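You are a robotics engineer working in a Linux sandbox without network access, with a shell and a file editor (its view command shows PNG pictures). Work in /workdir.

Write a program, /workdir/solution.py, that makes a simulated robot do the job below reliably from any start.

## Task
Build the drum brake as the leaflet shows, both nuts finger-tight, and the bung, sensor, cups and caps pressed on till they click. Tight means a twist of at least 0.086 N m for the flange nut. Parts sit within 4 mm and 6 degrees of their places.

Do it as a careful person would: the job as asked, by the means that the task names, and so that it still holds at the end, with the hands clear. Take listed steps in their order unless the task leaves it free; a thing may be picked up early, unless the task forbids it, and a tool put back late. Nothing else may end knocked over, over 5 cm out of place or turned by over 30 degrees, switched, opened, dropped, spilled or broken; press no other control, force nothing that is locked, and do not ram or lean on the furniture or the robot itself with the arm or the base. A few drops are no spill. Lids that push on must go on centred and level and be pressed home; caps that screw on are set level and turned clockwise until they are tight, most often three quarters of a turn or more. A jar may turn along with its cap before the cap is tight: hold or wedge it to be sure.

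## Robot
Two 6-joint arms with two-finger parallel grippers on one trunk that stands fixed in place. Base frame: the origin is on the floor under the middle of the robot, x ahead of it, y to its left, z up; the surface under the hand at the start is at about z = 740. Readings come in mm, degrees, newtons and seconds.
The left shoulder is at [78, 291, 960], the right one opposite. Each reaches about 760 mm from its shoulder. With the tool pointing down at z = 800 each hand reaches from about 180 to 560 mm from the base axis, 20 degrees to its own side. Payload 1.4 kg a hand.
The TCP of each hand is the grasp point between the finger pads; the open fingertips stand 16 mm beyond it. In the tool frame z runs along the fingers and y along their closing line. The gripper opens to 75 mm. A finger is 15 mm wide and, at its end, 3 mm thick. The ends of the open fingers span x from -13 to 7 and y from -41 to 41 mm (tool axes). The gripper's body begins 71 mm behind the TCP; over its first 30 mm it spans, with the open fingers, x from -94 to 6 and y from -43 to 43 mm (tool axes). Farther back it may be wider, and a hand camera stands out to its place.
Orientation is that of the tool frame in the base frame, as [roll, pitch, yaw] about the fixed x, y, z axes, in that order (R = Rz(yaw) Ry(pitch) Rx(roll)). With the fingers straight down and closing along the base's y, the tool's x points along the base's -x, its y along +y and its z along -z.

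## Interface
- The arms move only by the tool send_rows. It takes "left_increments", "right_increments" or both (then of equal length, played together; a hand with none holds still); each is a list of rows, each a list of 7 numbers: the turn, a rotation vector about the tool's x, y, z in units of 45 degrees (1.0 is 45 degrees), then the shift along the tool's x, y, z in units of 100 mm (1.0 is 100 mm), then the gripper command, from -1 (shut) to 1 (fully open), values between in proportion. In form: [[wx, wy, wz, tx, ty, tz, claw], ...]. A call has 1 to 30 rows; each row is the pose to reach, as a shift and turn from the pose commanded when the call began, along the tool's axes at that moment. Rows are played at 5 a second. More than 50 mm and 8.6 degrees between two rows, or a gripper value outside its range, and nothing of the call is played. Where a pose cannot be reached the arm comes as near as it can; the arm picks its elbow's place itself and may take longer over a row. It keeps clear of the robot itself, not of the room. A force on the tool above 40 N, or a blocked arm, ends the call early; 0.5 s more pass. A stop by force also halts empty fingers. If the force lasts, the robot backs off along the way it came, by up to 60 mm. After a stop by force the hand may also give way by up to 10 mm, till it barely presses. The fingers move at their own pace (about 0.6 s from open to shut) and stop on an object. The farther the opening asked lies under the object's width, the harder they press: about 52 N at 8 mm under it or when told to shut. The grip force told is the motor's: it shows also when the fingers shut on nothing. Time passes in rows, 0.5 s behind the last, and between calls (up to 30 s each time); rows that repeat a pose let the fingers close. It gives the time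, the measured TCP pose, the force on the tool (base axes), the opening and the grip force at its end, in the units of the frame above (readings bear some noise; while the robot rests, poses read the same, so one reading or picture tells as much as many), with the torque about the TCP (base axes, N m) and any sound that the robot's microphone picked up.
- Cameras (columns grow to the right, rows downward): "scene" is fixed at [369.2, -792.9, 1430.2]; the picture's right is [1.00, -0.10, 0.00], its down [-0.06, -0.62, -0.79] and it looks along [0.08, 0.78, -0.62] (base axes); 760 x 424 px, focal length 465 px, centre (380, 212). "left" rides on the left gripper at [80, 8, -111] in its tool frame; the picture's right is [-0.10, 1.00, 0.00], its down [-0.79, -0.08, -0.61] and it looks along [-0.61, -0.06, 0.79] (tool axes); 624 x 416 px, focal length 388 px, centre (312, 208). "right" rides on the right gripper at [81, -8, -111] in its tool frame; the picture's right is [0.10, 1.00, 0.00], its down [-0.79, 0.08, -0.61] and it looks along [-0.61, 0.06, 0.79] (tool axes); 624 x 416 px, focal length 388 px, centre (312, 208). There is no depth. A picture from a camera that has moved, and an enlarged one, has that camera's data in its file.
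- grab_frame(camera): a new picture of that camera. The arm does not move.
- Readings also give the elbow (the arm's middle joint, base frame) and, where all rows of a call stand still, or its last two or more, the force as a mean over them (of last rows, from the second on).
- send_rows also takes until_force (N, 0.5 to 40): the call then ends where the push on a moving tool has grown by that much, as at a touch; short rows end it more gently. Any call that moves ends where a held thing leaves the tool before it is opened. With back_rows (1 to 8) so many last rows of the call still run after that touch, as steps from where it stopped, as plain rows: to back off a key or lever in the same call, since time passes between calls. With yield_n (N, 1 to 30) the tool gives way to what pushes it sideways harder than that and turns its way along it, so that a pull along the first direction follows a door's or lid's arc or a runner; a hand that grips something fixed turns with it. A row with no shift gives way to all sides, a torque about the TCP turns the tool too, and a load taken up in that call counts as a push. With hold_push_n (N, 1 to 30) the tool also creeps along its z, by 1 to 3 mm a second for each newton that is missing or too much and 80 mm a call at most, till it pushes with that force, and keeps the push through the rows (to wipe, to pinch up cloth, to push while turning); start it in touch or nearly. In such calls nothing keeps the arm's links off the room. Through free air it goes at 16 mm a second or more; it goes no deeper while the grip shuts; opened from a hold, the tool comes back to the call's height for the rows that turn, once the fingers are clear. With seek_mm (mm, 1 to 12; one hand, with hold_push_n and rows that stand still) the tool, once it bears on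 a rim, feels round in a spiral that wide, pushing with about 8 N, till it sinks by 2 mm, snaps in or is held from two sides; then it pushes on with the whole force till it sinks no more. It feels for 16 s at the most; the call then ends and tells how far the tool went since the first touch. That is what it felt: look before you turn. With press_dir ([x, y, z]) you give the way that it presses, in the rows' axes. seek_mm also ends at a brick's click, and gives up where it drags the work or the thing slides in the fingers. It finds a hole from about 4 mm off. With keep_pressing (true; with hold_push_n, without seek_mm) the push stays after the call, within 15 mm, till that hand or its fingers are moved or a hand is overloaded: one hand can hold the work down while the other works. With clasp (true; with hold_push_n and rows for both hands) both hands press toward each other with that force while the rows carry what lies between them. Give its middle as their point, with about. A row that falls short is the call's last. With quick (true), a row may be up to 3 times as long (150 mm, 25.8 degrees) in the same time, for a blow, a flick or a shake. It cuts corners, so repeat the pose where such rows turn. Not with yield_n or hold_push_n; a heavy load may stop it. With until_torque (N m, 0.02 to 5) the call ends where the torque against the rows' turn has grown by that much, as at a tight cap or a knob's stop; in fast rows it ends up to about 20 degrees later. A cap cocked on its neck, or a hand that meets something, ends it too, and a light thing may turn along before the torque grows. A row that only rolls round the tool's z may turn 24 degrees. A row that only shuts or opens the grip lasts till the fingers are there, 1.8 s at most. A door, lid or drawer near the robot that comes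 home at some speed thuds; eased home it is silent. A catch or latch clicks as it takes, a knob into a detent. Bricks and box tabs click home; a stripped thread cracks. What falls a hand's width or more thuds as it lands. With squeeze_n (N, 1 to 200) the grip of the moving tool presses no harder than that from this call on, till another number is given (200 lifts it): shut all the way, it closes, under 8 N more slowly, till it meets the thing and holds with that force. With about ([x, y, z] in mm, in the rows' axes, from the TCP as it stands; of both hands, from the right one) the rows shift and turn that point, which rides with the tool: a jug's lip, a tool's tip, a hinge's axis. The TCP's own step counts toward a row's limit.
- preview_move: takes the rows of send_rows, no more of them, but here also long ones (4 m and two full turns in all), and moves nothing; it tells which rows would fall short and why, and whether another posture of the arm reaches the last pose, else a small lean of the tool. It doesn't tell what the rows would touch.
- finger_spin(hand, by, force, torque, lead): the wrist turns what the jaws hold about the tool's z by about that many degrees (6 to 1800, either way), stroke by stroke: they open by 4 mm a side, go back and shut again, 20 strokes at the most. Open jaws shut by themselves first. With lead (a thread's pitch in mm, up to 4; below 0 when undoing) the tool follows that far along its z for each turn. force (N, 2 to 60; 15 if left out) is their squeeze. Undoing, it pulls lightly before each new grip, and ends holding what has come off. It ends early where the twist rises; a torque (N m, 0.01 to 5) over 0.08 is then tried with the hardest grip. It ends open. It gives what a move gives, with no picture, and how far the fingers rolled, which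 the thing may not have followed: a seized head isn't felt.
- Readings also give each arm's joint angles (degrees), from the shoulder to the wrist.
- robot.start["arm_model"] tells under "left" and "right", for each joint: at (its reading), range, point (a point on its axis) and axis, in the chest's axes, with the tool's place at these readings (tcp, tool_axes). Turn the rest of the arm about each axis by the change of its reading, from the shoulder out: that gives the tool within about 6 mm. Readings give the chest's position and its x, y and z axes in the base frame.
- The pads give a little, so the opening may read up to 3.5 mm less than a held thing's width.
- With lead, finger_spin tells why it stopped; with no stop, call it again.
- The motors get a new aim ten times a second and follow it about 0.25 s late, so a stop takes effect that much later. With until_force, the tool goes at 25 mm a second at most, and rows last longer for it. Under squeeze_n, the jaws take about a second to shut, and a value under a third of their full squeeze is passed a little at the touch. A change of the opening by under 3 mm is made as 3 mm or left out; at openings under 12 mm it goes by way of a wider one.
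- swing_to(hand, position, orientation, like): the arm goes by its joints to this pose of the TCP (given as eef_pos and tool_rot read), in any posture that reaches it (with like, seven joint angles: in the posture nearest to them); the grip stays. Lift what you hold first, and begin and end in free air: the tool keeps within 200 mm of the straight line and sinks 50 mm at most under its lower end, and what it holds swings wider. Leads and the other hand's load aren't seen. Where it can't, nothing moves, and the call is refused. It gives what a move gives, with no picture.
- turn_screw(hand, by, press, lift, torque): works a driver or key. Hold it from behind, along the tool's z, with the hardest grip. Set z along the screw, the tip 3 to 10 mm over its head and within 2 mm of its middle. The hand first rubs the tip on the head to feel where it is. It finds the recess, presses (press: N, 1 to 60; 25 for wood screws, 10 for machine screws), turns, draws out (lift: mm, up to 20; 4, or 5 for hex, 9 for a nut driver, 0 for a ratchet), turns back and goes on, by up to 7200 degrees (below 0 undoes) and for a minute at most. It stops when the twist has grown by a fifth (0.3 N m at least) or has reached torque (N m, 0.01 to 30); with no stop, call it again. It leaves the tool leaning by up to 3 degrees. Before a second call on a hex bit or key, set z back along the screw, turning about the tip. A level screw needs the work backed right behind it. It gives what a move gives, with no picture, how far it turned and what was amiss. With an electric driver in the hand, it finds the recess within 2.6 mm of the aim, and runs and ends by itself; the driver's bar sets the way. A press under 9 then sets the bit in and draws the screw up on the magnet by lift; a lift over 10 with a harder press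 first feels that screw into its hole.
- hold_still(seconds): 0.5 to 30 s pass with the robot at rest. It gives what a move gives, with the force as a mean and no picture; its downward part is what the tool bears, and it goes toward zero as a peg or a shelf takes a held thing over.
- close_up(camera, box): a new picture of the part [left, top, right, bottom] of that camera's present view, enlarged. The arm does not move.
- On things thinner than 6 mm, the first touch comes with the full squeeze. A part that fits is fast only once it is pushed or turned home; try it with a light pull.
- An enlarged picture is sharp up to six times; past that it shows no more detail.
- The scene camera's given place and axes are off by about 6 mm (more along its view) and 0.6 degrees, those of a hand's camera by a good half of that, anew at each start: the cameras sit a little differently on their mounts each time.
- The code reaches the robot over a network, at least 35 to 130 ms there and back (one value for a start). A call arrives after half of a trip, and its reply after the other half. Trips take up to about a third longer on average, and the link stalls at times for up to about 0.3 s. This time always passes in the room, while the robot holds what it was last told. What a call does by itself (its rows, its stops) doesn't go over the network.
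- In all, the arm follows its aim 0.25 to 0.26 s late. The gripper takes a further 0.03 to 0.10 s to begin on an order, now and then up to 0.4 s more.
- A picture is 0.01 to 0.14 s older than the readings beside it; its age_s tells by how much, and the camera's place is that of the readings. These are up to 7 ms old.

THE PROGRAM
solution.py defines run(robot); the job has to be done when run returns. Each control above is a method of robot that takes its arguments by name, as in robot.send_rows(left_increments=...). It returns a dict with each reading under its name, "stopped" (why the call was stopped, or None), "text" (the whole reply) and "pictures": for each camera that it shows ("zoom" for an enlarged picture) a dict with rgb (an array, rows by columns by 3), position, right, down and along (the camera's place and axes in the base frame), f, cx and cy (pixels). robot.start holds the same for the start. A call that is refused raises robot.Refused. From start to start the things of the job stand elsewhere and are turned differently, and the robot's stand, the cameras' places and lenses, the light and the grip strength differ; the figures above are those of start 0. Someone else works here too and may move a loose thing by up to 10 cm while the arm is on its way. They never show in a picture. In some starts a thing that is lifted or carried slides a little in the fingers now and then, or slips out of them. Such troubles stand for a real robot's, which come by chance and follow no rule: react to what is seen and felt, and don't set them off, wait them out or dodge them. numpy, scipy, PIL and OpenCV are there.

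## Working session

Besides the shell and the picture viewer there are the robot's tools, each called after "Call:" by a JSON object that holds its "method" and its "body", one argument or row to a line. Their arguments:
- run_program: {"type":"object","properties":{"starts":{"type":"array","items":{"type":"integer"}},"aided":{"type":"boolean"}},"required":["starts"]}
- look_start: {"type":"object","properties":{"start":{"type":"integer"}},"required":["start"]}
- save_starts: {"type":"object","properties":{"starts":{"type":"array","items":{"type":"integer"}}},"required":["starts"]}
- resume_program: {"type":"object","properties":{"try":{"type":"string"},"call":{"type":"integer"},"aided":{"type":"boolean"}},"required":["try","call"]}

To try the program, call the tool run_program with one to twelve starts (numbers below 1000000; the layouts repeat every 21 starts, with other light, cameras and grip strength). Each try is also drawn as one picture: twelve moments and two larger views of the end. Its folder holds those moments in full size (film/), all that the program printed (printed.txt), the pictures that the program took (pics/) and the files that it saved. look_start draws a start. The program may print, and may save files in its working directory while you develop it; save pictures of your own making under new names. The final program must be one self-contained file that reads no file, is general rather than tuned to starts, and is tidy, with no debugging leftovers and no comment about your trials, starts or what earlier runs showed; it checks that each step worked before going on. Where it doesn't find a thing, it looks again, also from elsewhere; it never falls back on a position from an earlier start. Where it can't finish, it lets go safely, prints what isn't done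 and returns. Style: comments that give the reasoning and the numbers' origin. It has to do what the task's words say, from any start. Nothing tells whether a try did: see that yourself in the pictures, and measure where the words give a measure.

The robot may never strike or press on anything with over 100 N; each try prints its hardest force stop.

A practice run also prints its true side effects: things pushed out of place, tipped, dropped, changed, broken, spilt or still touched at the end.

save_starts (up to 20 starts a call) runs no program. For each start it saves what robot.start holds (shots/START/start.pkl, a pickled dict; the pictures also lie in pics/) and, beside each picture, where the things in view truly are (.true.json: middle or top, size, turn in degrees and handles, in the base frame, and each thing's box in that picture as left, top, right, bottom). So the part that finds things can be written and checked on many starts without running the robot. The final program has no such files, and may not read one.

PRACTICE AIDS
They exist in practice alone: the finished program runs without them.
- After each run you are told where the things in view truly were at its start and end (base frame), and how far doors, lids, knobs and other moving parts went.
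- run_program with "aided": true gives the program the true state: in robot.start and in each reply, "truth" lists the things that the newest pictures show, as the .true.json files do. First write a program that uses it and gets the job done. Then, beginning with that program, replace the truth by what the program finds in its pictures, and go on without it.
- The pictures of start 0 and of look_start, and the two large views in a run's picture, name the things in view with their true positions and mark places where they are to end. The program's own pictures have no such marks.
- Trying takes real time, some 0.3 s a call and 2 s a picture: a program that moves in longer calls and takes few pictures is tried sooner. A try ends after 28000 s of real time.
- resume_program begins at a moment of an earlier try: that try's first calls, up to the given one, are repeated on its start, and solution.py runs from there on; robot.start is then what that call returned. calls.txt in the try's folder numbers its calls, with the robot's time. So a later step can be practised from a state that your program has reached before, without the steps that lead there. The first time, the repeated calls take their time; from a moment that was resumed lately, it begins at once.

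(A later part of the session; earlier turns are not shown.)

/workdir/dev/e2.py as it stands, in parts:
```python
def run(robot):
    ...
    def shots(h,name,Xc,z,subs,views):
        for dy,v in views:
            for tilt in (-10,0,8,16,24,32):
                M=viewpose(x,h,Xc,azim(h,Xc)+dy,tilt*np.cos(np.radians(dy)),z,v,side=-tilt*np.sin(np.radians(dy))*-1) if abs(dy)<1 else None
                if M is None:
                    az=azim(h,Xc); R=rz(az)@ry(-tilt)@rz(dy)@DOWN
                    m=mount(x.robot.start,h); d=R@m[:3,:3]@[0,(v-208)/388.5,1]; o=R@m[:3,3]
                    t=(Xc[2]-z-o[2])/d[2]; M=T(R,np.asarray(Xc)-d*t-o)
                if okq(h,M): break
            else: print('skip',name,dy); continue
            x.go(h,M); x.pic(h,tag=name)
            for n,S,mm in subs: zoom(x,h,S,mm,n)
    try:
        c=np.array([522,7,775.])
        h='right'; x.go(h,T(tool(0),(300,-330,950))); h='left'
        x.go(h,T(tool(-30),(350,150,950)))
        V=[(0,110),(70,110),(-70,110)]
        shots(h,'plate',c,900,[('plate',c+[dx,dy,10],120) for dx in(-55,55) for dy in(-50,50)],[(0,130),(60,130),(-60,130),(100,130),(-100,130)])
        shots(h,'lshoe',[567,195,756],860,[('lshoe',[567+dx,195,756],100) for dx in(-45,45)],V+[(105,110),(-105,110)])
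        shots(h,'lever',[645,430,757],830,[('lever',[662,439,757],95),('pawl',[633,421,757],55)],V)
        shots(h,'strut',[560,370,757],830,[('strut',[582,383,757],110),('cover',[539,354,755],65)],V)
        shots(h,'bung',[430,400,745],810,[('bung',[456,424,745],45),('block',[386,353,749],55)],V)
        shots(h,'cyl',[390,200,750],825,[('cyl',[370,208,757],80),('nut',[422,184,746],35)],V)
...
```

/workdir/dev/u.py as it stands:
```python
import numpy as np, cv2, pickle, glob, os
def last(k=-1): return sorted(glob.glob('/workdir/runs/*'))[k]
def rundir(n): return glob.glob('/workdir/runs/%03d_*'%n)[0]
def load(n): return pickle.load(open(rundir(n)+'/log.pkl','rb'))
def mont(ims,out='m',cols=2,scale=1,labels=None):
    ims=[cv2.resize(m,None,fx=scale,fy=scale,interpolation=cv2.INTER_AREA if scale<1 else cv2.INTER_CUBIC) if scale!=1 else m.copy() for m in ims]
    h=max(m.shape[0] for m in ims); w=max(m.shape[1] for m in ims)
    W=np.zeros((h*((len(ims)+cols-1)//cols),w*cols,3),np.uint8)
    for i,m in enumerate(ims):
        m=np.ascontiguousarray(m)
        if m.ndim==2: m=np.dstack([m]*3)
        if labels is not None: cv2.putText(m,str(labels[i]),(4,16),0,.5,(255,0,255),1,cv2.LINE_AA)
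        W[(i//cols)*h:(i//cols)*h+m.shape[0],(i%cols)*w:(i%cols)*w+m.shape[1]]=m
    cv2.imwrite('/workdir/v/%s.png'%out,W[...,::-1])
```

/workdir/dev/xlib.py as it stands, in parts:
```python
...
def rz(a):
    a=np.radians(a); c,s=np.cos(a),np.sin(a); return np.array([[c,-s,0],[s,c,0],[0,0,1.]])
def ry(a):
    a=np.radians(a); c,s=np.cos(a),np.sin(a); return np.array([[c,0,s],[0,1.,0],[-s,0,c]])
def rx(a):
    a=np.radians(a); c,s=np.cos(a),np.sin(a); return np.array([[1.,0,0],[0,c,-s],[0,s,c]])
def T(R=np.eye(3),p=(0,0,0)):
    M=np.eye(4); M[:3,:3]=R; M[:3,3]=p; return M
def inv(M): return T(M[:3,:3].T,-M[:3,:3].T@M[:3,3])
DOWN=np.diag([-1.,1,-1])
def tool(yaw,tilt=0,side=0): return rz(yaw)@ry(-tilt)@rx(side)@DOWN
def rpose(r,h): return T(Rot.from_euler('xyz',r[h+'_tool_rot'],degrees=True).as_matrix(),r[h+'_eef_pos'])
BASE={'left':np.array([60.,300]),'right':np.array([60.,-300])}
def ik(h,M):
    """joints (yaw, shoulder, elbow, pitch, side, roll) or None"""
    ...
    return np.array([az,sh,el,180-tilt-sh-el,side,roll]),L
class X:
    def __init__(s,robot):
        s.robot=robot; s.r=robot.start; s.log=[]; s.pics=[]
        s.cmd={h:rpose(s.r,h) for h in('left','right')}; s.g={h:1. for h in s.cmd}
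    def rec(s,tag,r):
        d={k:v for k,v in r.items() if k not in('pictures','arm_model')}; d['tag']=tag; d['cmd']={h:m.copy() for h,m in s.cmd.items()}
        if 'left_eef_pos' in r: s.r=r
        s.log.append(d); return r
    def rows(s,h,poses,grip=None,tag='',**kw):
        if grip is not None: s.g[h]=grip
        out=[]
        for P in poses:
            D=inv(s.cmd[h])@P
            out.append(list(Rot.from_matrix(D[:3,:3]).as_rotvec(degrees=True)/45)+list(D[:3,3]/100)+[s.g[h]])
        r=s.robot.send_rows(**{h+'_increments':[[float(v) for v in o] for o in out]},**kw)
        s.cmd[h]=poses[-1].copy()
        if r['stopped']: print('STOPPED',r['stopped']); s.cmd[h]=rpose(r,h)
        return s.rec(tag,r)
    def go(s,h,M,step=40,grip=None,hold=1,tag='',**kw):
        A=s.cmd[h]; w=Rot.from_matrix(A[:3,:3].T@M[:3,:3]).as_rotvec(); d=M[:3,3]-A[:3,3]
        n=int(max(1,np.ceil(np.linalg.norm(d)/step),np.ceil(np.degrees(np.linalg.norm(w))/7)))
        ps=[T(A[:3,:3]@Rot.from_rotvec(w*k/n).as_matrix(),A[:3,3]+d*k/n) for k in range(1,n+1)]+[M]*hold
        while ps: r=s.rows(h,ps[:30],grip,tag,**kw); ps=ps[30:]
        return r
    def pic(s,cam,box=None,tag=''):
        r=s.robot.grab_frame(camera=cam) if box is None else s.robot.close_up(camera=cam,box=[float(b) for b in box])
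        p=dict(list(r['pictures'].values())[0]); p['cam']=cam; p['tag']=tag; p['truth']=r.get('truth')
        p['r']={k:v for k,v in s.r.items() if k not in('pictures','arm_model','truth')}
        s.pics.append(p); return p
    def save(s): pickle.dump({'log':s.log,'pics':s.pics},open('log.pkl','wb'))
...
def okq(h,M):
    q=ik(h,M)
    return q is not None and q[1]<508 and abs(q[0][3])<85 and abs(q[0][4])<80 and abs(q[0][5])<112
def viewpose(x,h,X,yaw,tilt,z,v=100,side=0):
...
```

View /workdir/v/a.png

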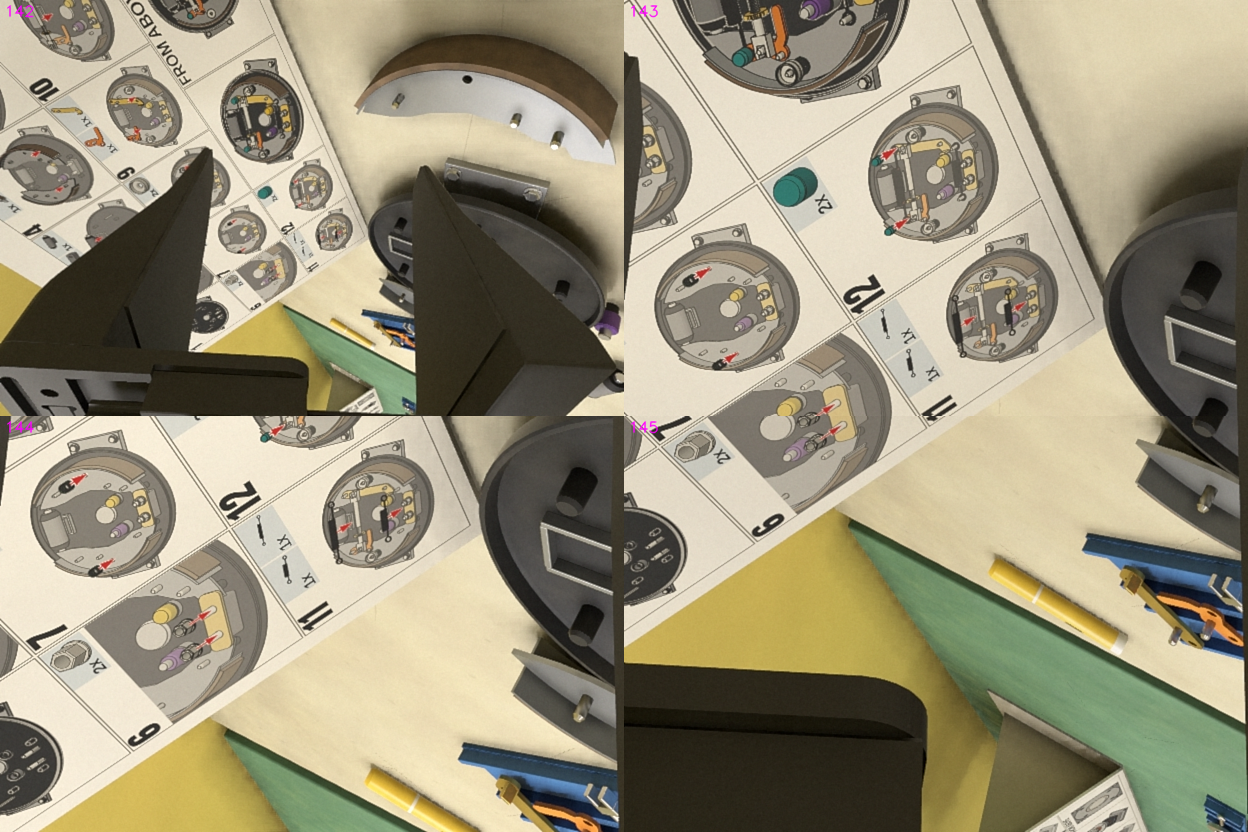

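```bash
cd /workdir/dev; python3 -c "
from u import *; from xlib import *
np.set_printoptions(suppress=True,precision=1,linewidth=200)
L=load(5)['log']
for i,r in enumerate(L):
  for h in('left','right'):
    D=rpose(r,h); C=r['cmd'][h]; e=D[:3,3]-C[:3,3]; w=Rot.from_matrix(D[:3,:3]@C[:3,:3].T).as_rotvec(degrees=True)
    if np.linalg.norm(e)>5 or np.linalg.norm(w)>2:
        print(i,h,r['time_s'],e,w,r[h+'_joint angles'],ik(h,C)[0], r['stopped']); last=i
"|head -12; python3 -c "
from u import *; from xlib import *
L=load(5)['log']
for r in L:
    if len(r['text'].split('\n'))>20: print(r['time_s'],[l for l in r['text'].split('\n') if not l.startswith(('left_','right_','chest','time'))])
"|head
```

```text
5 left 15.8 [ 3.6 38.   1.5] [ 12.4 -10.  -71.6] [31.6, 67.7, 0.0, 16.4, 83.4, 93.2, 25.9] [-31.6  57.1  39.   75.9  -0.1  99.2] None
6 left 17.0 [-25.7 -27.8  -0.9] [-26.2  15.  130.8] [30.7, 68.1, 0.0, 16.0, 84.4, 92.8, 32.7] [-33.3  42.1  67.8  54.1   0.2 -99.1] None
7 left 20.2 [-116.8 -242.4   13.5] [-18.5   8.1  89.2] [38.1, 37.7, 0.0, 81.3, 48.9, 88.0, 117.3] [-11.6  59.2  42.6  70.3  -0.   -0.1] None
8 left 21.1 [-122.1 -226.9   14. ] [-10.3   1.6  20.4] [38.0, 37.8, 0.0, 81.1, 49.1, 87.9, 117.6] [-8.3 52.2 56.6 63.3 -0.5 66.7] None
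9 left 26.2 [-131.3 -228.2    8.9] [-10.8   1.9  20.5] [42.3, 48.5, 0.0, 60.3, 58.9, 88.3, -17.9] [-15.   52.7  55.5  63.8   0.5 -66.7] None
10 left 31.1 [-123.4 -218.4   13. ] [ -5.7  -1.4 -13.3] [36.8, 38.1, 0.0, 80.7, 49.2, 87.4, 117.4] [ -8.1  47.1  66.6  58.4  -0.5 101.5] None
11 left 32.0 [-129.2 -242.5   13.3] [  20.4  -15.4 -160.1] [36.5, 38.2, 0.0, 80.6, 49.3, 87.2, 117.5] [ -15.3   47.6   65.7   58.7    0.5 -101.4] None
12 left 32.9 [-178.7 -455.3   44. ] [-31.3  16.1  64.2] [36.5, 38.2, 0.0, 80.4, 49.4, 87.2, 117.5] [12.5 62.4 44.8 48.9  0.   0. ] None
13 left 33.8 [-181.9 -453.2   44.1] [-13.9  15.3  -4.1] [36.5, 38.2, 0.0, 80.4, 49.4, 87.2, 117.5] [16.9 55.3 60.9 39.8 -1.8 66. ] None
14 left 38.9 [-181.  -452.8   42.4] [-14.6  15.8  -3.3] [42.1, 53.6, 0.0, 50.2, 64.0, 87.8, -16.1] [  8.2  55.2  61.1  39.8   1.8 -66. ] None
15 left 41.8 [-179.6 -444.4   70.5] [-13.9  15.6  -4. ] [41.8, 62.1, 0.0, 31.4, 83.8, 75.1, 46.9] [ 7.9 61.9 44.2 65.9  0.   0. ] None
16 left 44.7 [-180.7 -444.1   71.5] [-14.1  15.7  -3.9] [40.9, 43.1, 0.0, 67.1, 67.4, 74.9, 116.1] [12.8 53.  61.9 57.1 -0.7 65.2] None
15.8 ['left hand out of reach, approached as far as the arm can: row 13 (row 13: joint 4 at its end (1 is at the shoulder); short by 3.0 mm and 3.0 degrees)', "left joints allow a turn about the tool's z of: [0.0, 0.0]"]
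17.0 ["left hand out of reach, approached as far as the arm can: row 2 (row 2: the arm can't take that pose from this posture; short by 4.0 mm and 7.0 degrees)", "left joints allow a turn about the tool's z of: [0.0, -80.0]"]
20.2 ['left hand out of reach, approached as far as the arm can: row 12 (row 12: joint 6 at its end (1 is at the shoulder); short by 4.0 mm and 3.0 degrees)', "left joints allow a turn about the tool's z of: [240.0, 0.0]"]
21.1 ['left hand out of reach, approached as far as the arm can: row 1 (row 1: joint 6 at its end (1 is at the shoulder); short by 1.0 mm and 6.0 degrees)', "left joints allow a turn about the tool's z of: [240.0, 0.0]"]
31.1 ['left hand out of reach, approached as far as the arm can: row 21 (row 21: joint 6 at its end (1 is at the shoulder); short by 2.0 mm and 6.0 degrees)', "left joints allow a turn about the tool's z of: [240.0, 0.0]"]
32.0 ['left hand out of reach, approached as far as the arm can: row 1 (row 1: joint 6 at its end (1 is at the shoulder); short by 0.0 mm and 7.0 degrees)', "left joints allow a turn about the tool's z of: [240.0, 0.0]"]
32.9 ['left hand out of reach, approached as far as the arm can: row 1 (row 1: joint 6 at its end (1 is at the shoulder); short by 12.0 mm and 7.0 degrees)', "left joints allow a turn about the tool's z of: [240.0, 0.0]"]
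33.8 ['left hand out of reach, approached as far as the arm can: row 1 (row 1: joint 6 at its end (1 is at the shoulder); short by 1.0 mm and 7.0 degrees)', "left joints allow a turn about the tool's z of: [240.0, 0.0]"]
48.2 ['left hand out of reach, approached as far as the arm can: row 14 (row 14: joint 4 at its end (1 is at the shoulder); short by 2.0 mm and 3.0 degrees)', "left joints allow a turn about the tool's z of: [0.0, -90.0]"]
52.4 ['left hand out of reach, approached as far as the arm can: row 1 (row 1: joint 6 at its end (1 is at the shoulder); short by 1.0 mm and 3.0 degrees)', "left joints allow a turn about the tool's z of: [240.0, 0.0]"]
```

```bash
cd /workdir/dev; python3 - <<'E'
s=open('xlib.py').read()
s=s.replace("class X:","""def fk(h,q):
    az,sh,el,pi,side,roll=q; tilt=180-sh-el-pi; a=np.radians([sh,sh+el-13.76,180-tilt]); L=np.array([264,252.3,74])
    R=rz(az)@ry(-tilt)@rx(side)@rz(roll)@DOWN
    W=rz(az)@[20+L@np.sin(a),0,960+L@np.cos(a)]+np.r_[BASE[h],0]
    return T(R,W+44.3*R[:,0]+166.3*R[:,2])
class X:
    def jgo(s,h,M,floor=0,**kw):
        A=s.cmd[h]; qa=ik(h,A)[0]; qb=ik(h,M)[0]
        for n in range(1,200):
            ps=[fk(h,qa+(qb-qa)*k/n) for k in range(n+1)]
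            for k,P in enumerate(ps): P[2,3]=max(P[2,3],A[2,3]+(M[2,3]-A[2,3])*k/n)
            D=[inv(a)@b for a,b in zip(ps,ps[1:])]
            if max(np.linalg.norm(d[:3,3]) for d in D)<45 and max(Rot.from_matrix(d[:3,:3]).magnitude() for d in D)<np.radians(8.3): break
        ps=ps[1:]+[M]
        while ps: r=s.rows(h,ps[:30],**kw); ps=ps[30:]
        return r
""")
s=s.replace("""        if r['stopped']:""","""        if 'out of reach' in r['text']: print([l for l in r['text'].split('\\n') if 'out of' in l]); s.cmd[h]=rpose(r,h)
        if r['stopped']:""")
s=s.replace("abs(q[0][3])<85","abs(q[0][3])<81")
open('xlib.py','w').write(s)
s=open('e2.py').read()
s=s.replace("x.go(h,M); x.pic(h,tag=name)","""
            if dy==0 and x.cmd[h][2,3]<880: A=x.cmd[h].copy(); A[2,3]=880; x.go(h,A); A=M.copy(); A[2,3]=max(z,870); x.jgo(h,A)
            x.jgo(h,M); x.pic(h,tag=name)""".lstrip()).replace('x.go(h,T(','x.jgo(h,T(')
s=s.replace("""        x.jgo(h,T(tool(0,15),(540,-230,900)))
        x.pic(h,tag='leaf')
        for b in [(208,130,416,269),(208,200,416,339),(208,270,416,409)]: x.pic(h,b,tag='leaf')""","""        x.jgo(h,T(tool(0,15),(540,-220,900)))
        x.pic(h,tag='leaf')
        for b in [(208,130,416,269),(208,200,416,339)]: x.pic(h,b,tag='leaf')
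        x.jgo(h,T(tool(10,15),(540,-150,900)))
        for b in [(208,130,416,269),(208,200,416,339),(208,270,416,409)]: x.pic(h,b,tag='leaf')""")
open('e2.py','w').write(s)
E
python3 -c "
from xlib import *
M=T(tool(20,15,5),(450,100,850)); print(np.abs(fk('left',ik('left',M)[0])-M).max())"
cat xlib.py e2.py > ../solution.py
```

```text
5.684341886080802e-14
```

Call:
{"method": "run_program", "body": {
  "starts": [9]
}}

```text
start 9: the program ran to its end; ended at 180 s after 212 calls; force stops 0; side effects: none; picture: runs/006_start9/film.png
truly, at the start (base frame, mm): wheel cylinder middle [370.0, 208.0, 757.0], turned -100.0 degrees; anchor block middle [386.0, 353.0, 749.0], turned -104.0 degrees; anchor cover plate middle [539.0, 354.0, 754.0], turned -55.0 degrees; leading brake shoe middle [567.0, 195.0, 756.0], turned -80.0 degrees; green hold-down spring middle [440.0, -261.0, 747.0], turned -53.0 degrees; trailing brake shoe middle [557.0, -162.0, 756.0], turned -85.0 degrees; green hold-down spring middle [431.0, -198.0, 747.0], turned -86.0 degrees; handbrake lever middle [662.0, 439.0, 760.0], turned 35.0 degrees; adjuster pawl middle [633.0, 421.0, 760.0], turned 35.0 degrees; adjuster strut middle [582.0, 383.0, 757.0], turned -55.0 degrees; red return spring middle [615.0, -340.0, 746.0], turned -94.0 degrees; blue return spring middle [566.0, -282.0, 746.0], turned -96.0 degrees; spring cup middle [396.0, -247.0, 744.0], turned -115.0 degrees; teal pivot cap middle [430.0, -89.0, 745.0], turned -128.0 degrees; flange nut middle [422.0, 184.0, 746.0], turned -64.0 degrees; spring cup middle [444.0, -331.0, 744.0], turned -93.0 degrees
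truly, at the end (base frame, mm): wheel cylinder middle [370.0, 208.0, 757.0], turned -100.0 degrees; anchor block middle [386.0, 353.0, 749.0], turned -104.0 degrees; anchor cover plate middle [539.0, 354.0, 754.0], turned -55.0 degrees; leading brake shoe middle [567.0, 195.0, 756.0], turned -80.0 degrees; green hold-down spring middle [440.0, -261.0, 747.0], turned -53.0 degrees; trailing brake shoe middle [557.0, -162.0, 756.0], turned -85.0 degrees; green hold-down spring middle [431.0, -198.0, 747.0], turned -86.0 degrees; handbrake lever middle [662.0, 439.0, 760.0], turned 35.0 degrees; adjuster pawl middle [633.0, 421.0, 760.0], turned 35.0 degrees; adjuster strut middle [582.0, 383.0, 757.0], turned -55.0 degrees; red return spring middle [615.0, -340.0, 746.0], turned -94.0 degrees; blue return spring middle [566.0, -282.0, 746.0], turned -96.0 degrees; spring cup middle [396.0, -247.0, 744.0], turned -115.0 degrees; teal pivot cap middle [430.0, -89.0, 745.0], turned -128.0 degrees; flange nut middle [422.0, 184.0, 746.0], turned -64.0 degrees; spring cup middle [444.0, -331.0, 744.0], turned -93.0 degrees
```

```bash
cd /workdir/dev; python3 -c "
from u import *
P=load(6)['pics']
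print([(i,p['tag']) for i,p in enumerate(P) if p['f']<400], len(P))
ii=[i for i,p in enumerate(P) if p['tag']=='leaf']
mont([P[i]['rgb'] for i in ii],'a',labels=ii)
"
```

```text
[(0, 'plate'), (5, 'plate'), (10, 'plate'), (15, 'plate'), (20, 'plate'), (25, 'lshoe'), (28, 'lshoe'), (31, 'lshoe'), (34, 'lshoe'), (37, 'lshoe'), (40, 'lever'), (43, 'lever'), (46, 'lever'), (49, 'strut'), (52, 'strut'), (55, 'strut'), (58, 'bung'), (61, 'bung'), (64, 'bung'), (67, 'cyl'), (70, 'cyl'), (73, 'cyl'), (76, 'sensor'), (79, 'sensor'), (82, 'sensor'), (85, 'plate'), (90, 'plate'), (95, 'plate'), (100, 'tshoe'), (103, 'tshoe'), (106, 'tshoe'), (109, 'tshoe'), (112, 'tshoe'), (115, 'cap'), (118, 'cap'), (121, 'cap'), (124, 'cup'), (127, 'cup'), (130, 'cup'), (133, 'springs'), (136, 'springs'), (139, 'springs'), (142, 'leaf')] 148
```

View /workdir/v/a.png

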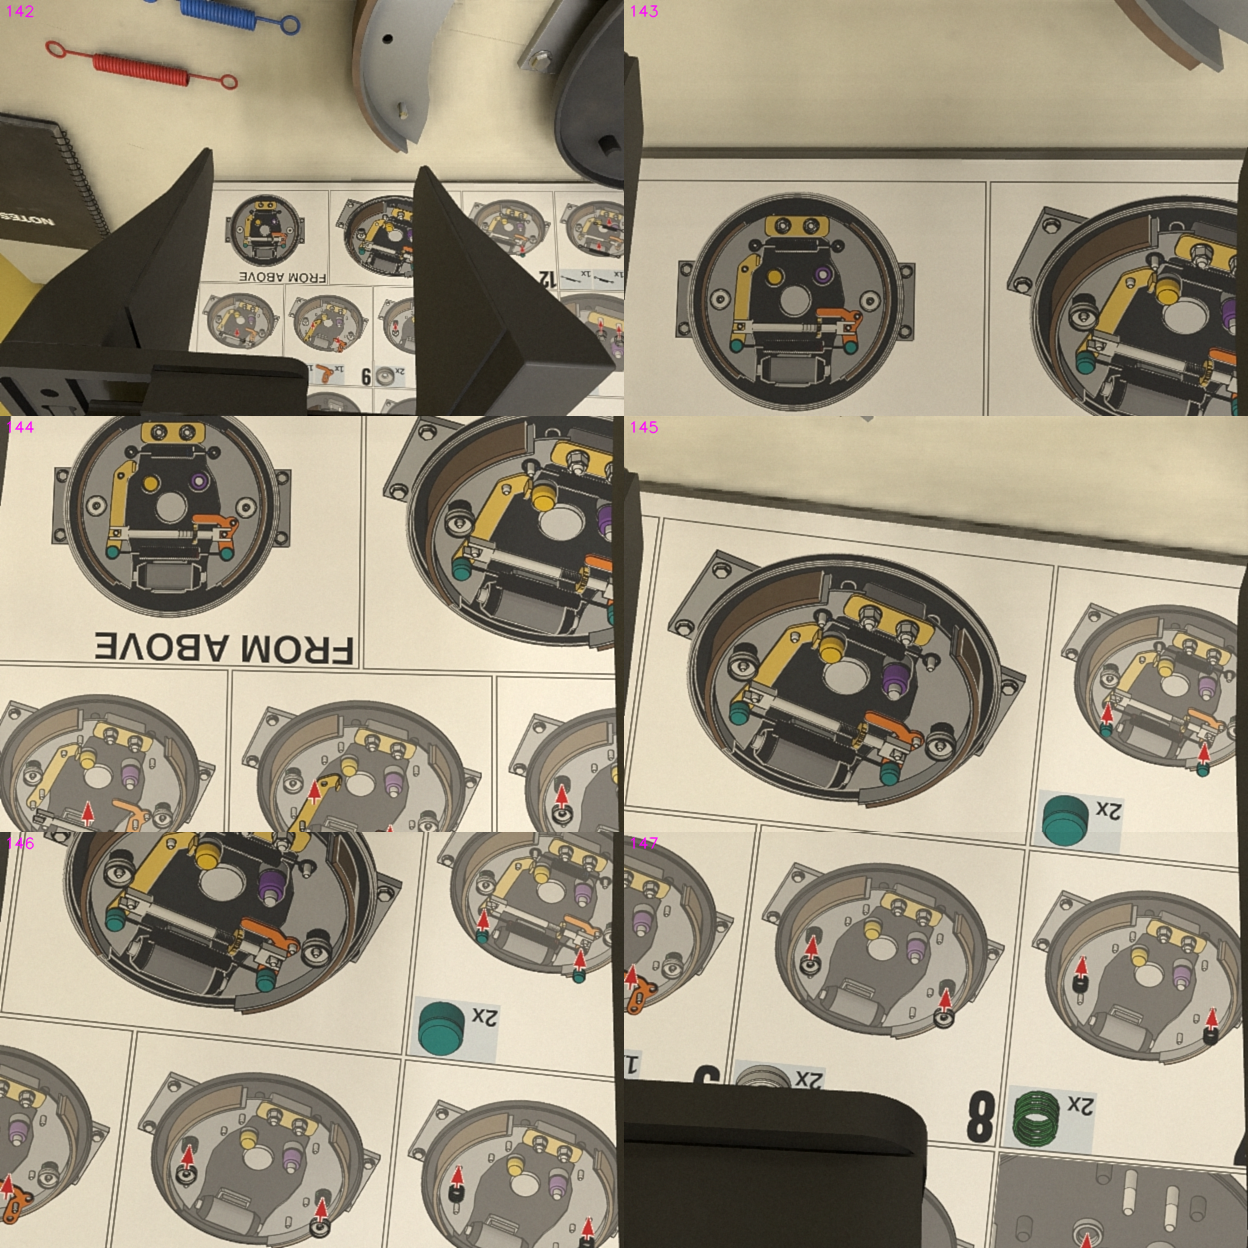

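```bash
cd /workdir/dev; python3 -c "
from u import *
P=load(6)['pics']
a=P[144]['rgb'][0:215,45:300][::-1,::-1]; b=P[145]['rgb'][125:400,40:410][::-1,::-1]
mont([cv2.resize(a,None,fx=3,fy=3,interpolation=cv2.INTER_CUBIC),cv2.resize(b,None,fx=2.3,fy=2.3,interpolation=cv2.INTER_CUBIC)],'a')
ii=[59,62,65,60,63,66,68,71,74,69,72,75,77,80,83,78,81,84]
mont([P[i]['rgb'] for i in ii],'b',labels=ii,cols=3,scale=.75)
"
```

```text
(no output)
```

View /workdir/v/a.png

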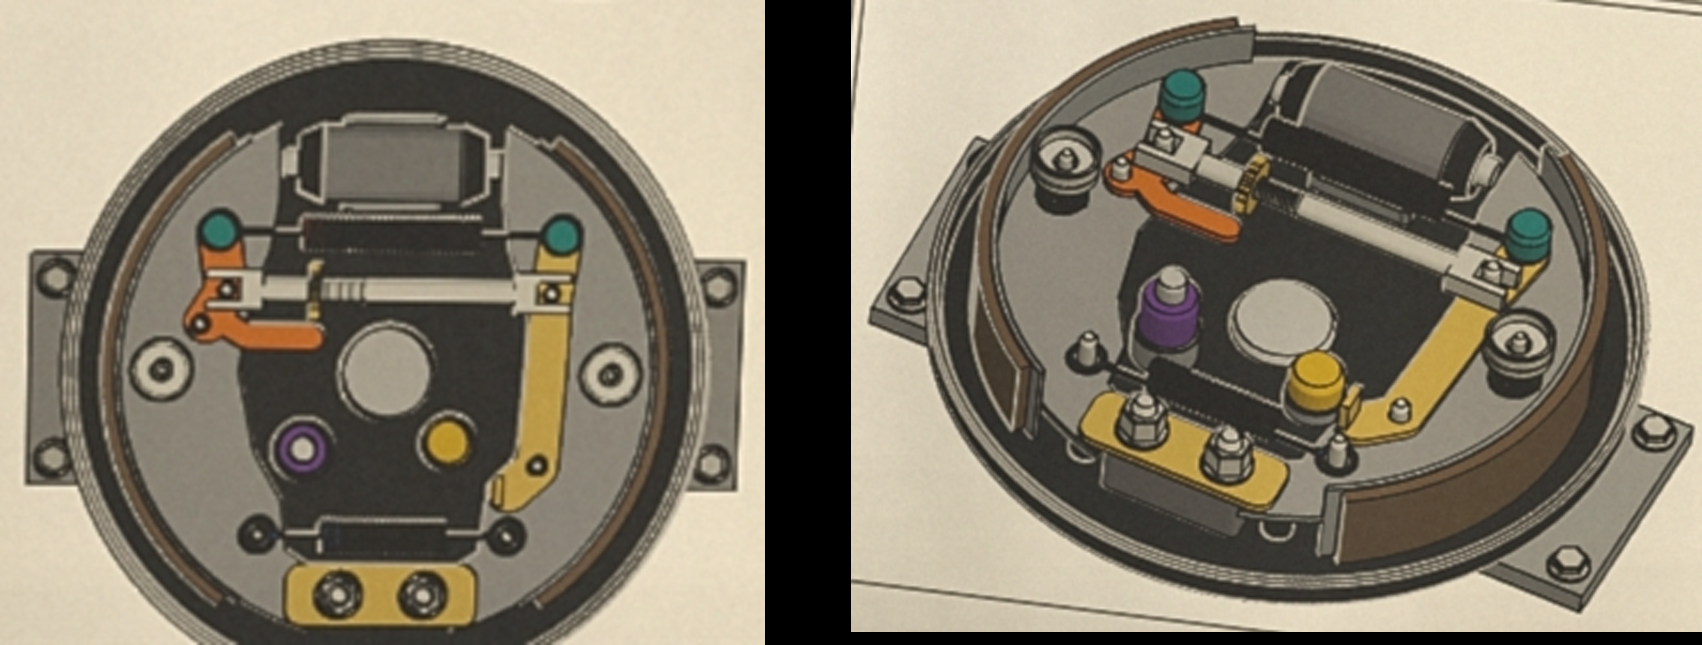

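View /workdir/v/b.png

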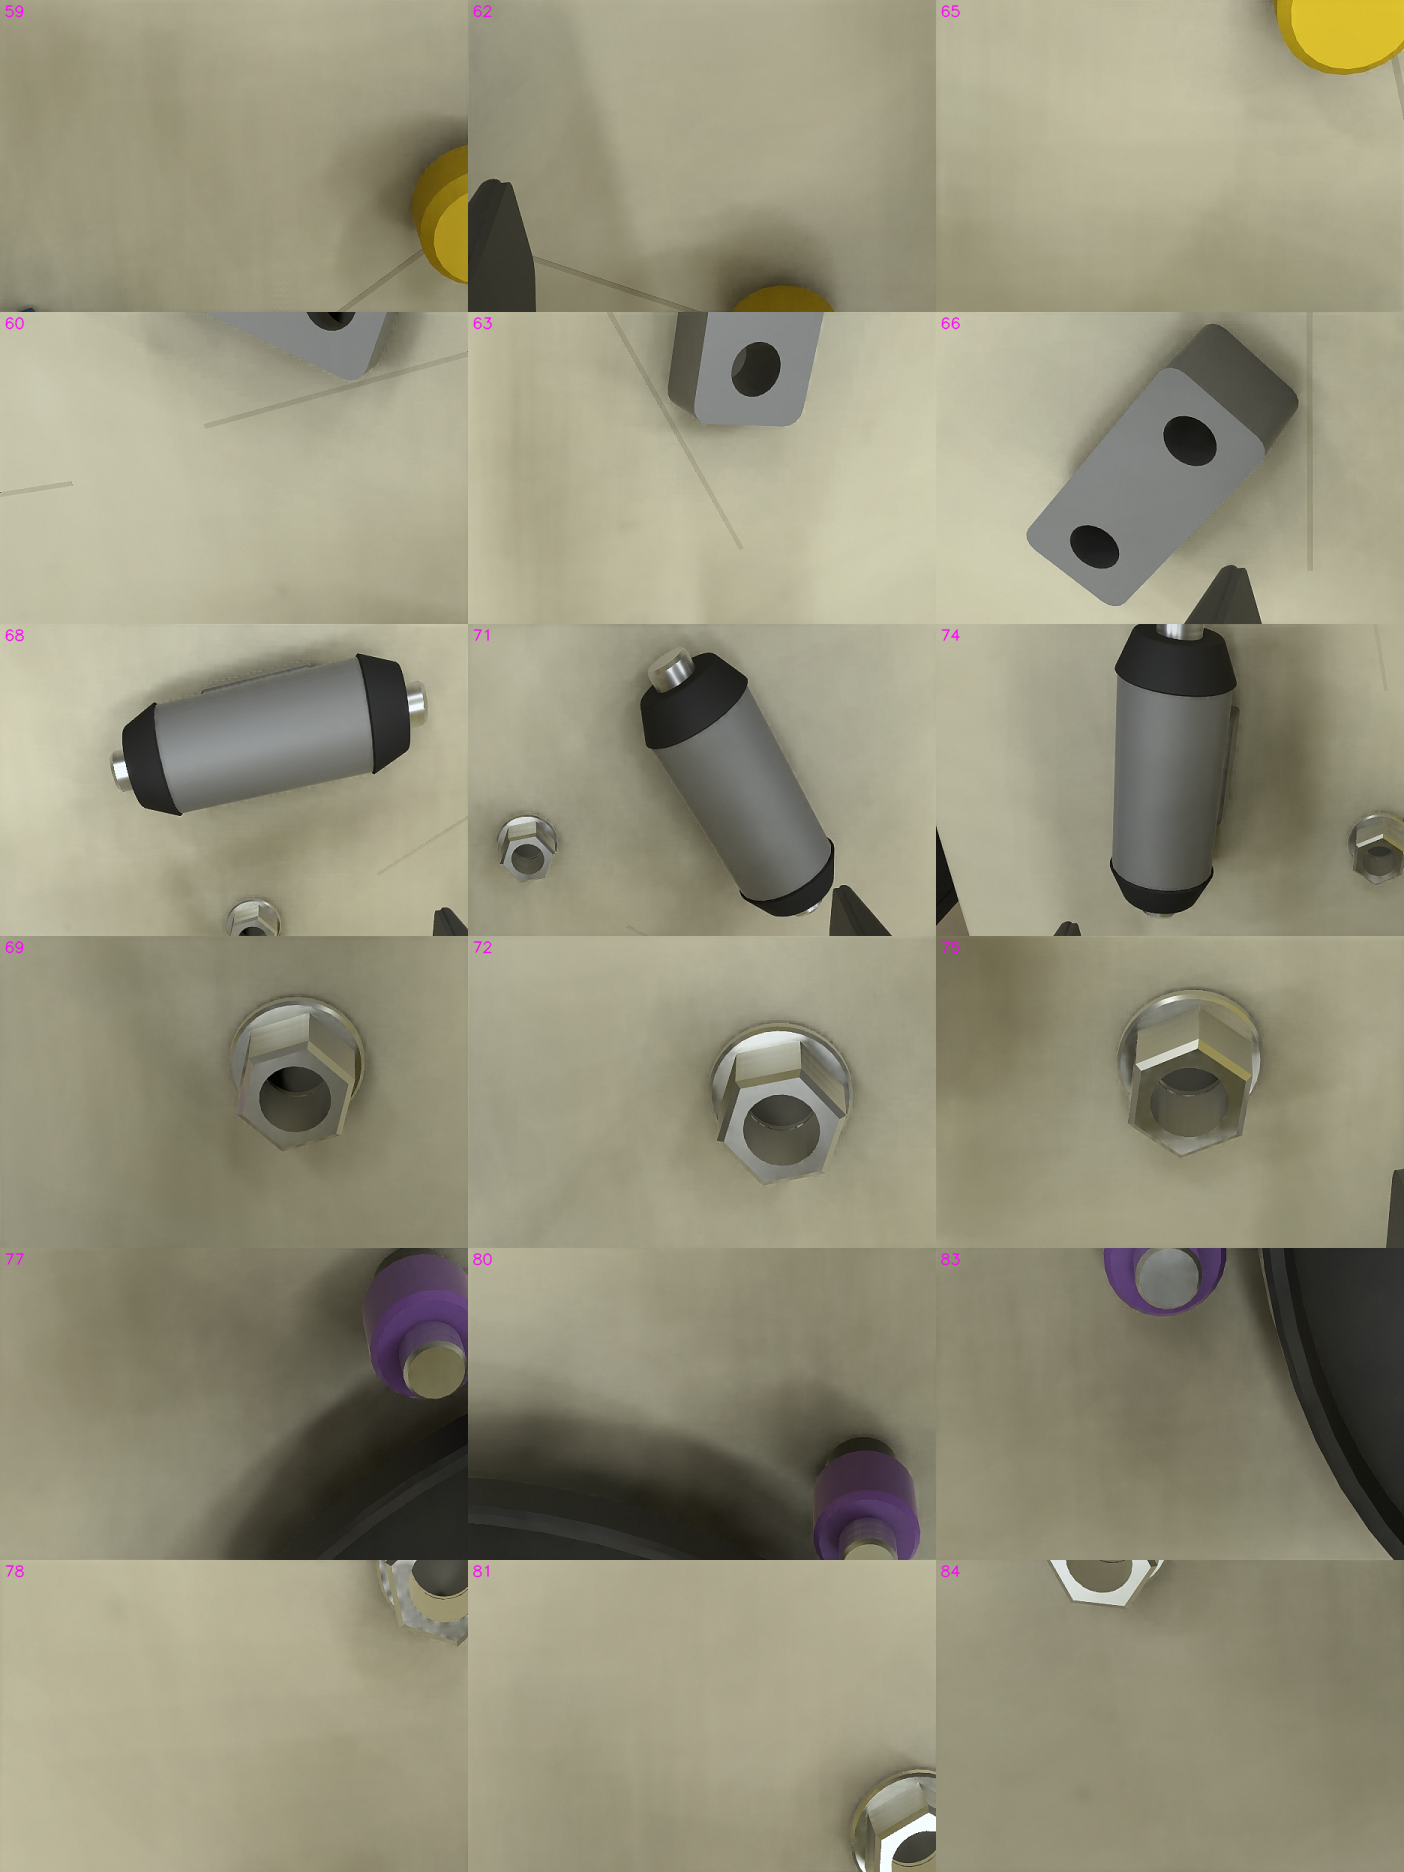

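```bash
cd /workdir/dev; python3 -c "
from u import *
P=load(6)['pics']
def gam(m,g=.6): return (255*(m/255.)**g).astype(np.uint8)
ii=[1,2,3,4,87,89]
mont([gam(P[i]['rgb']) for i in ii],'a',labels=ii)
ii=[41,44,47,42,45,48,50,53,56,51,54,57]
mont([P[i]['rgb'] for i in ii],'b',labels=ii,cols=3,scale=.8)
"
```

```text
(no output)
```

View /workdir/v/a.png

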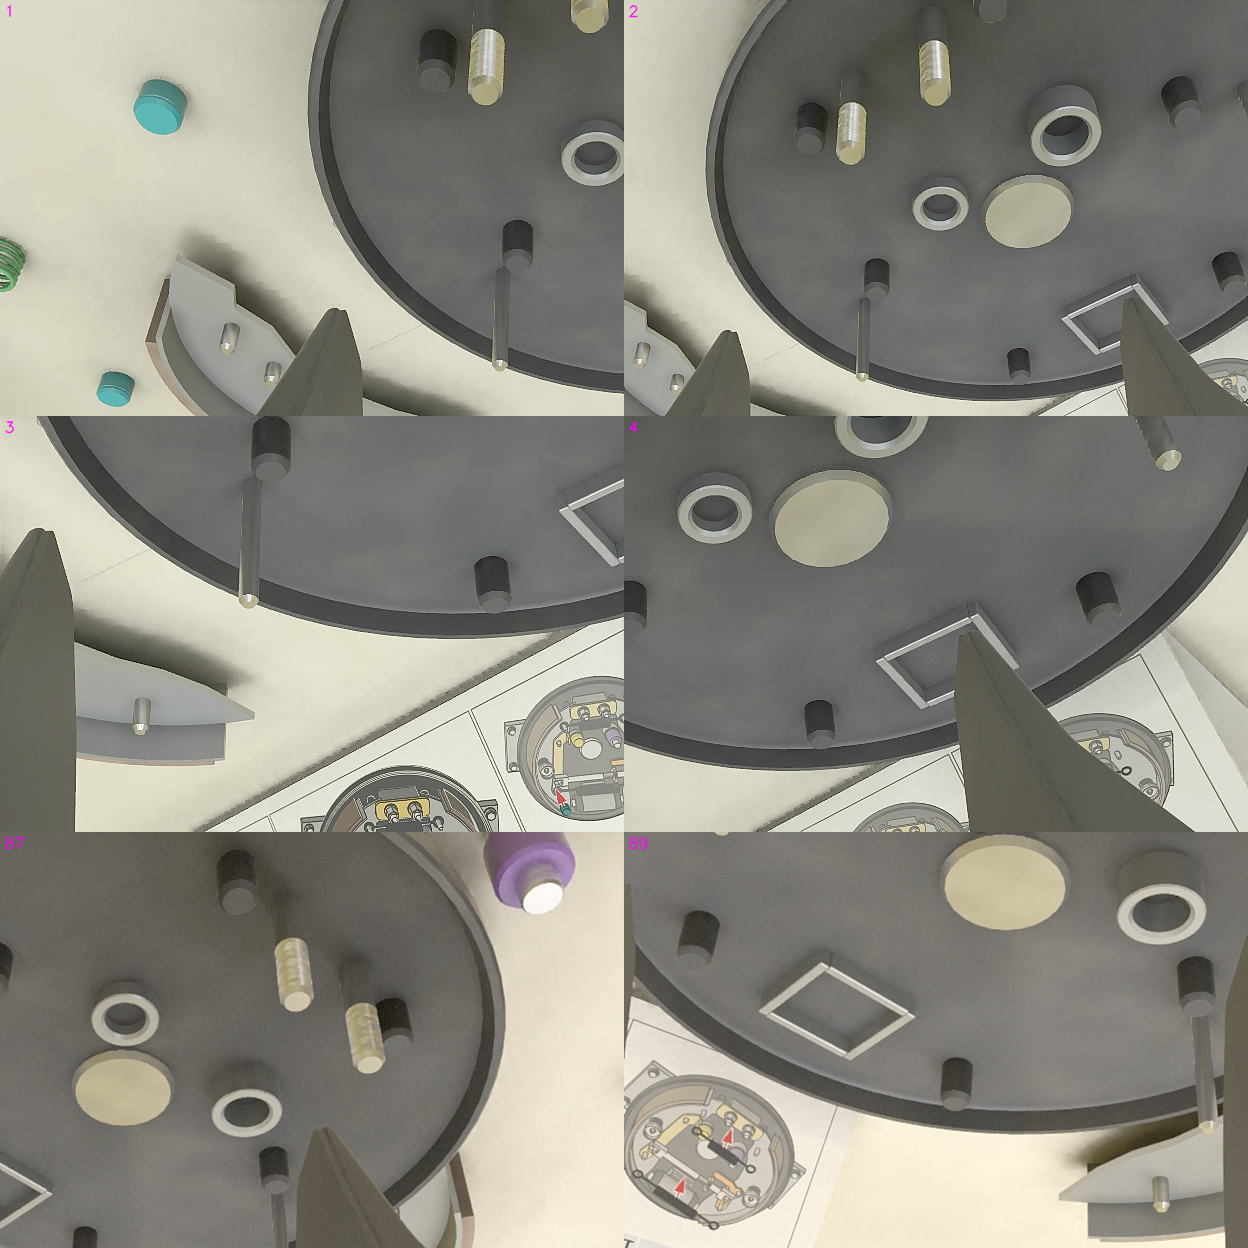

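View /workdir/v/b.png

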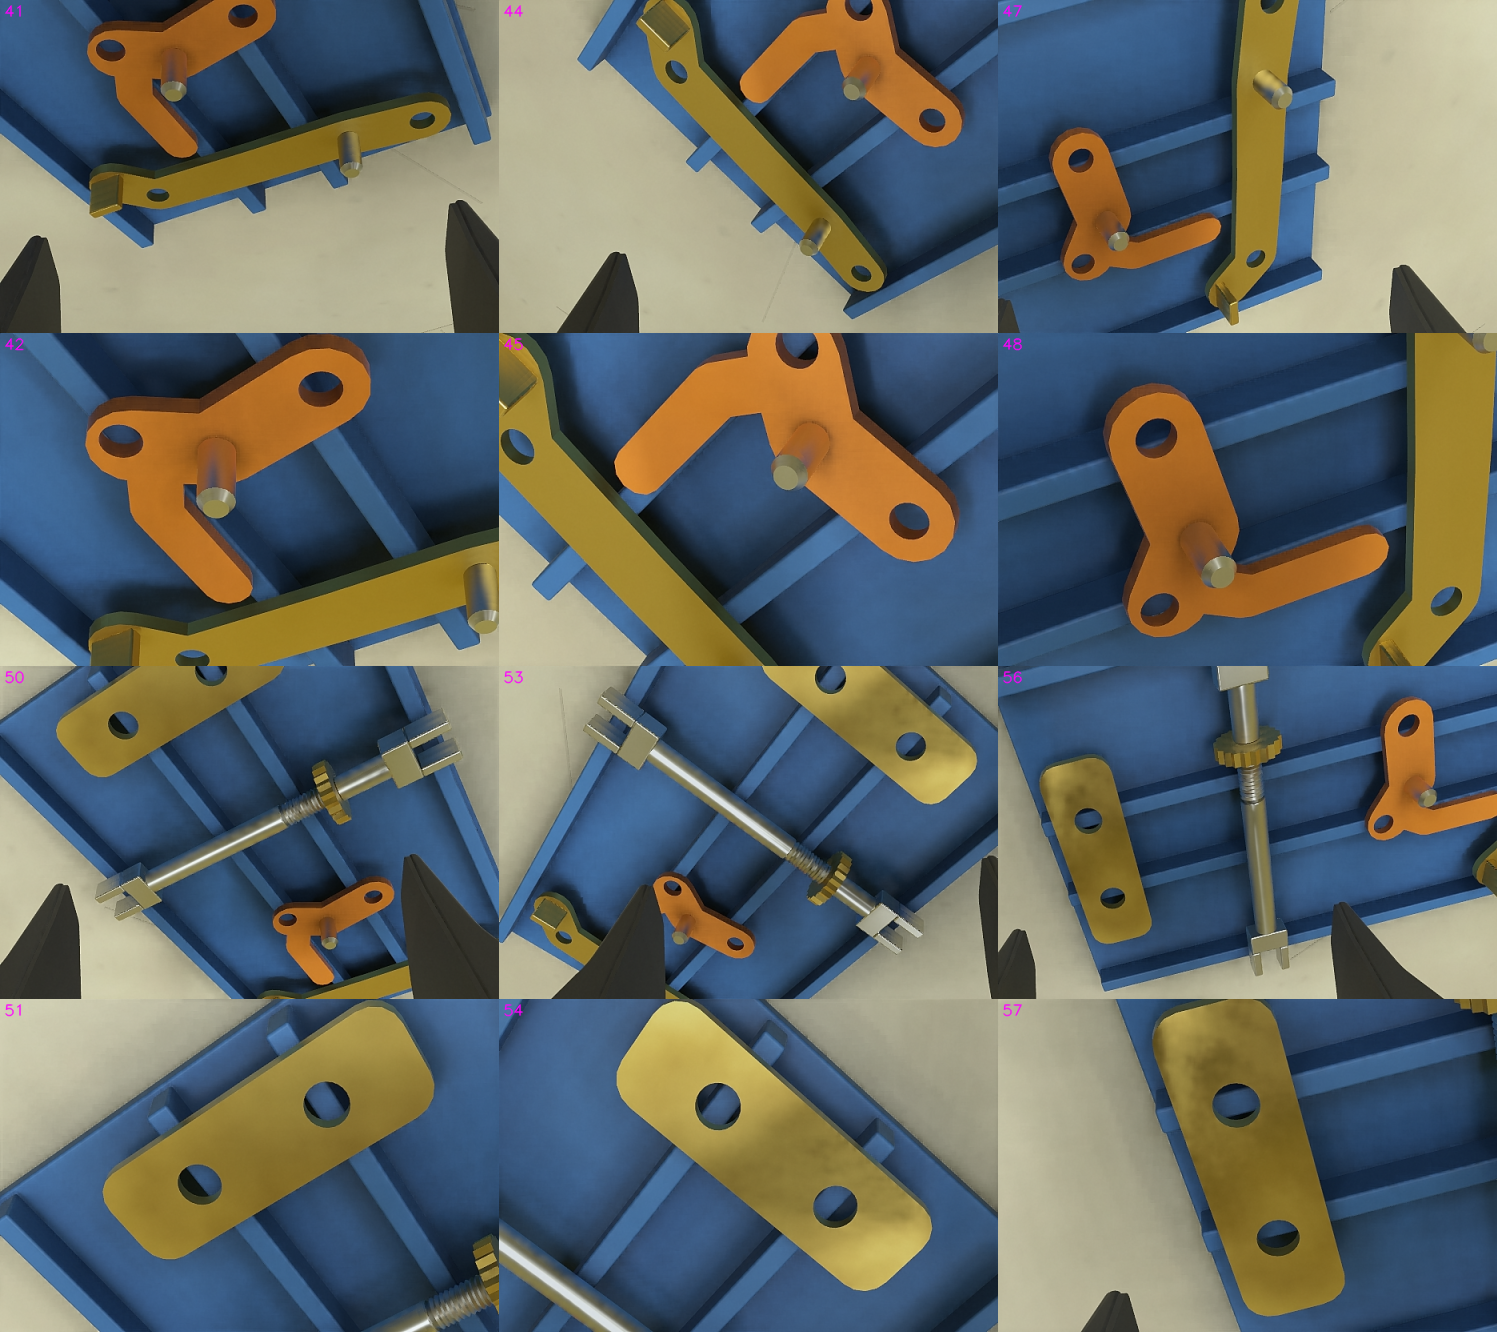

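```bash
cd /workdir/dev; python3 -c "
from u import *
P=load(6)['pics']
ii=[25,28,31,103,106,112,116,117,120,125,128,131,134,135,140]
mont([P[i]['rgb'] for i in ii],'b',labels=ii,cols=3,scale=.8)
"
```

```text
(no output)
```

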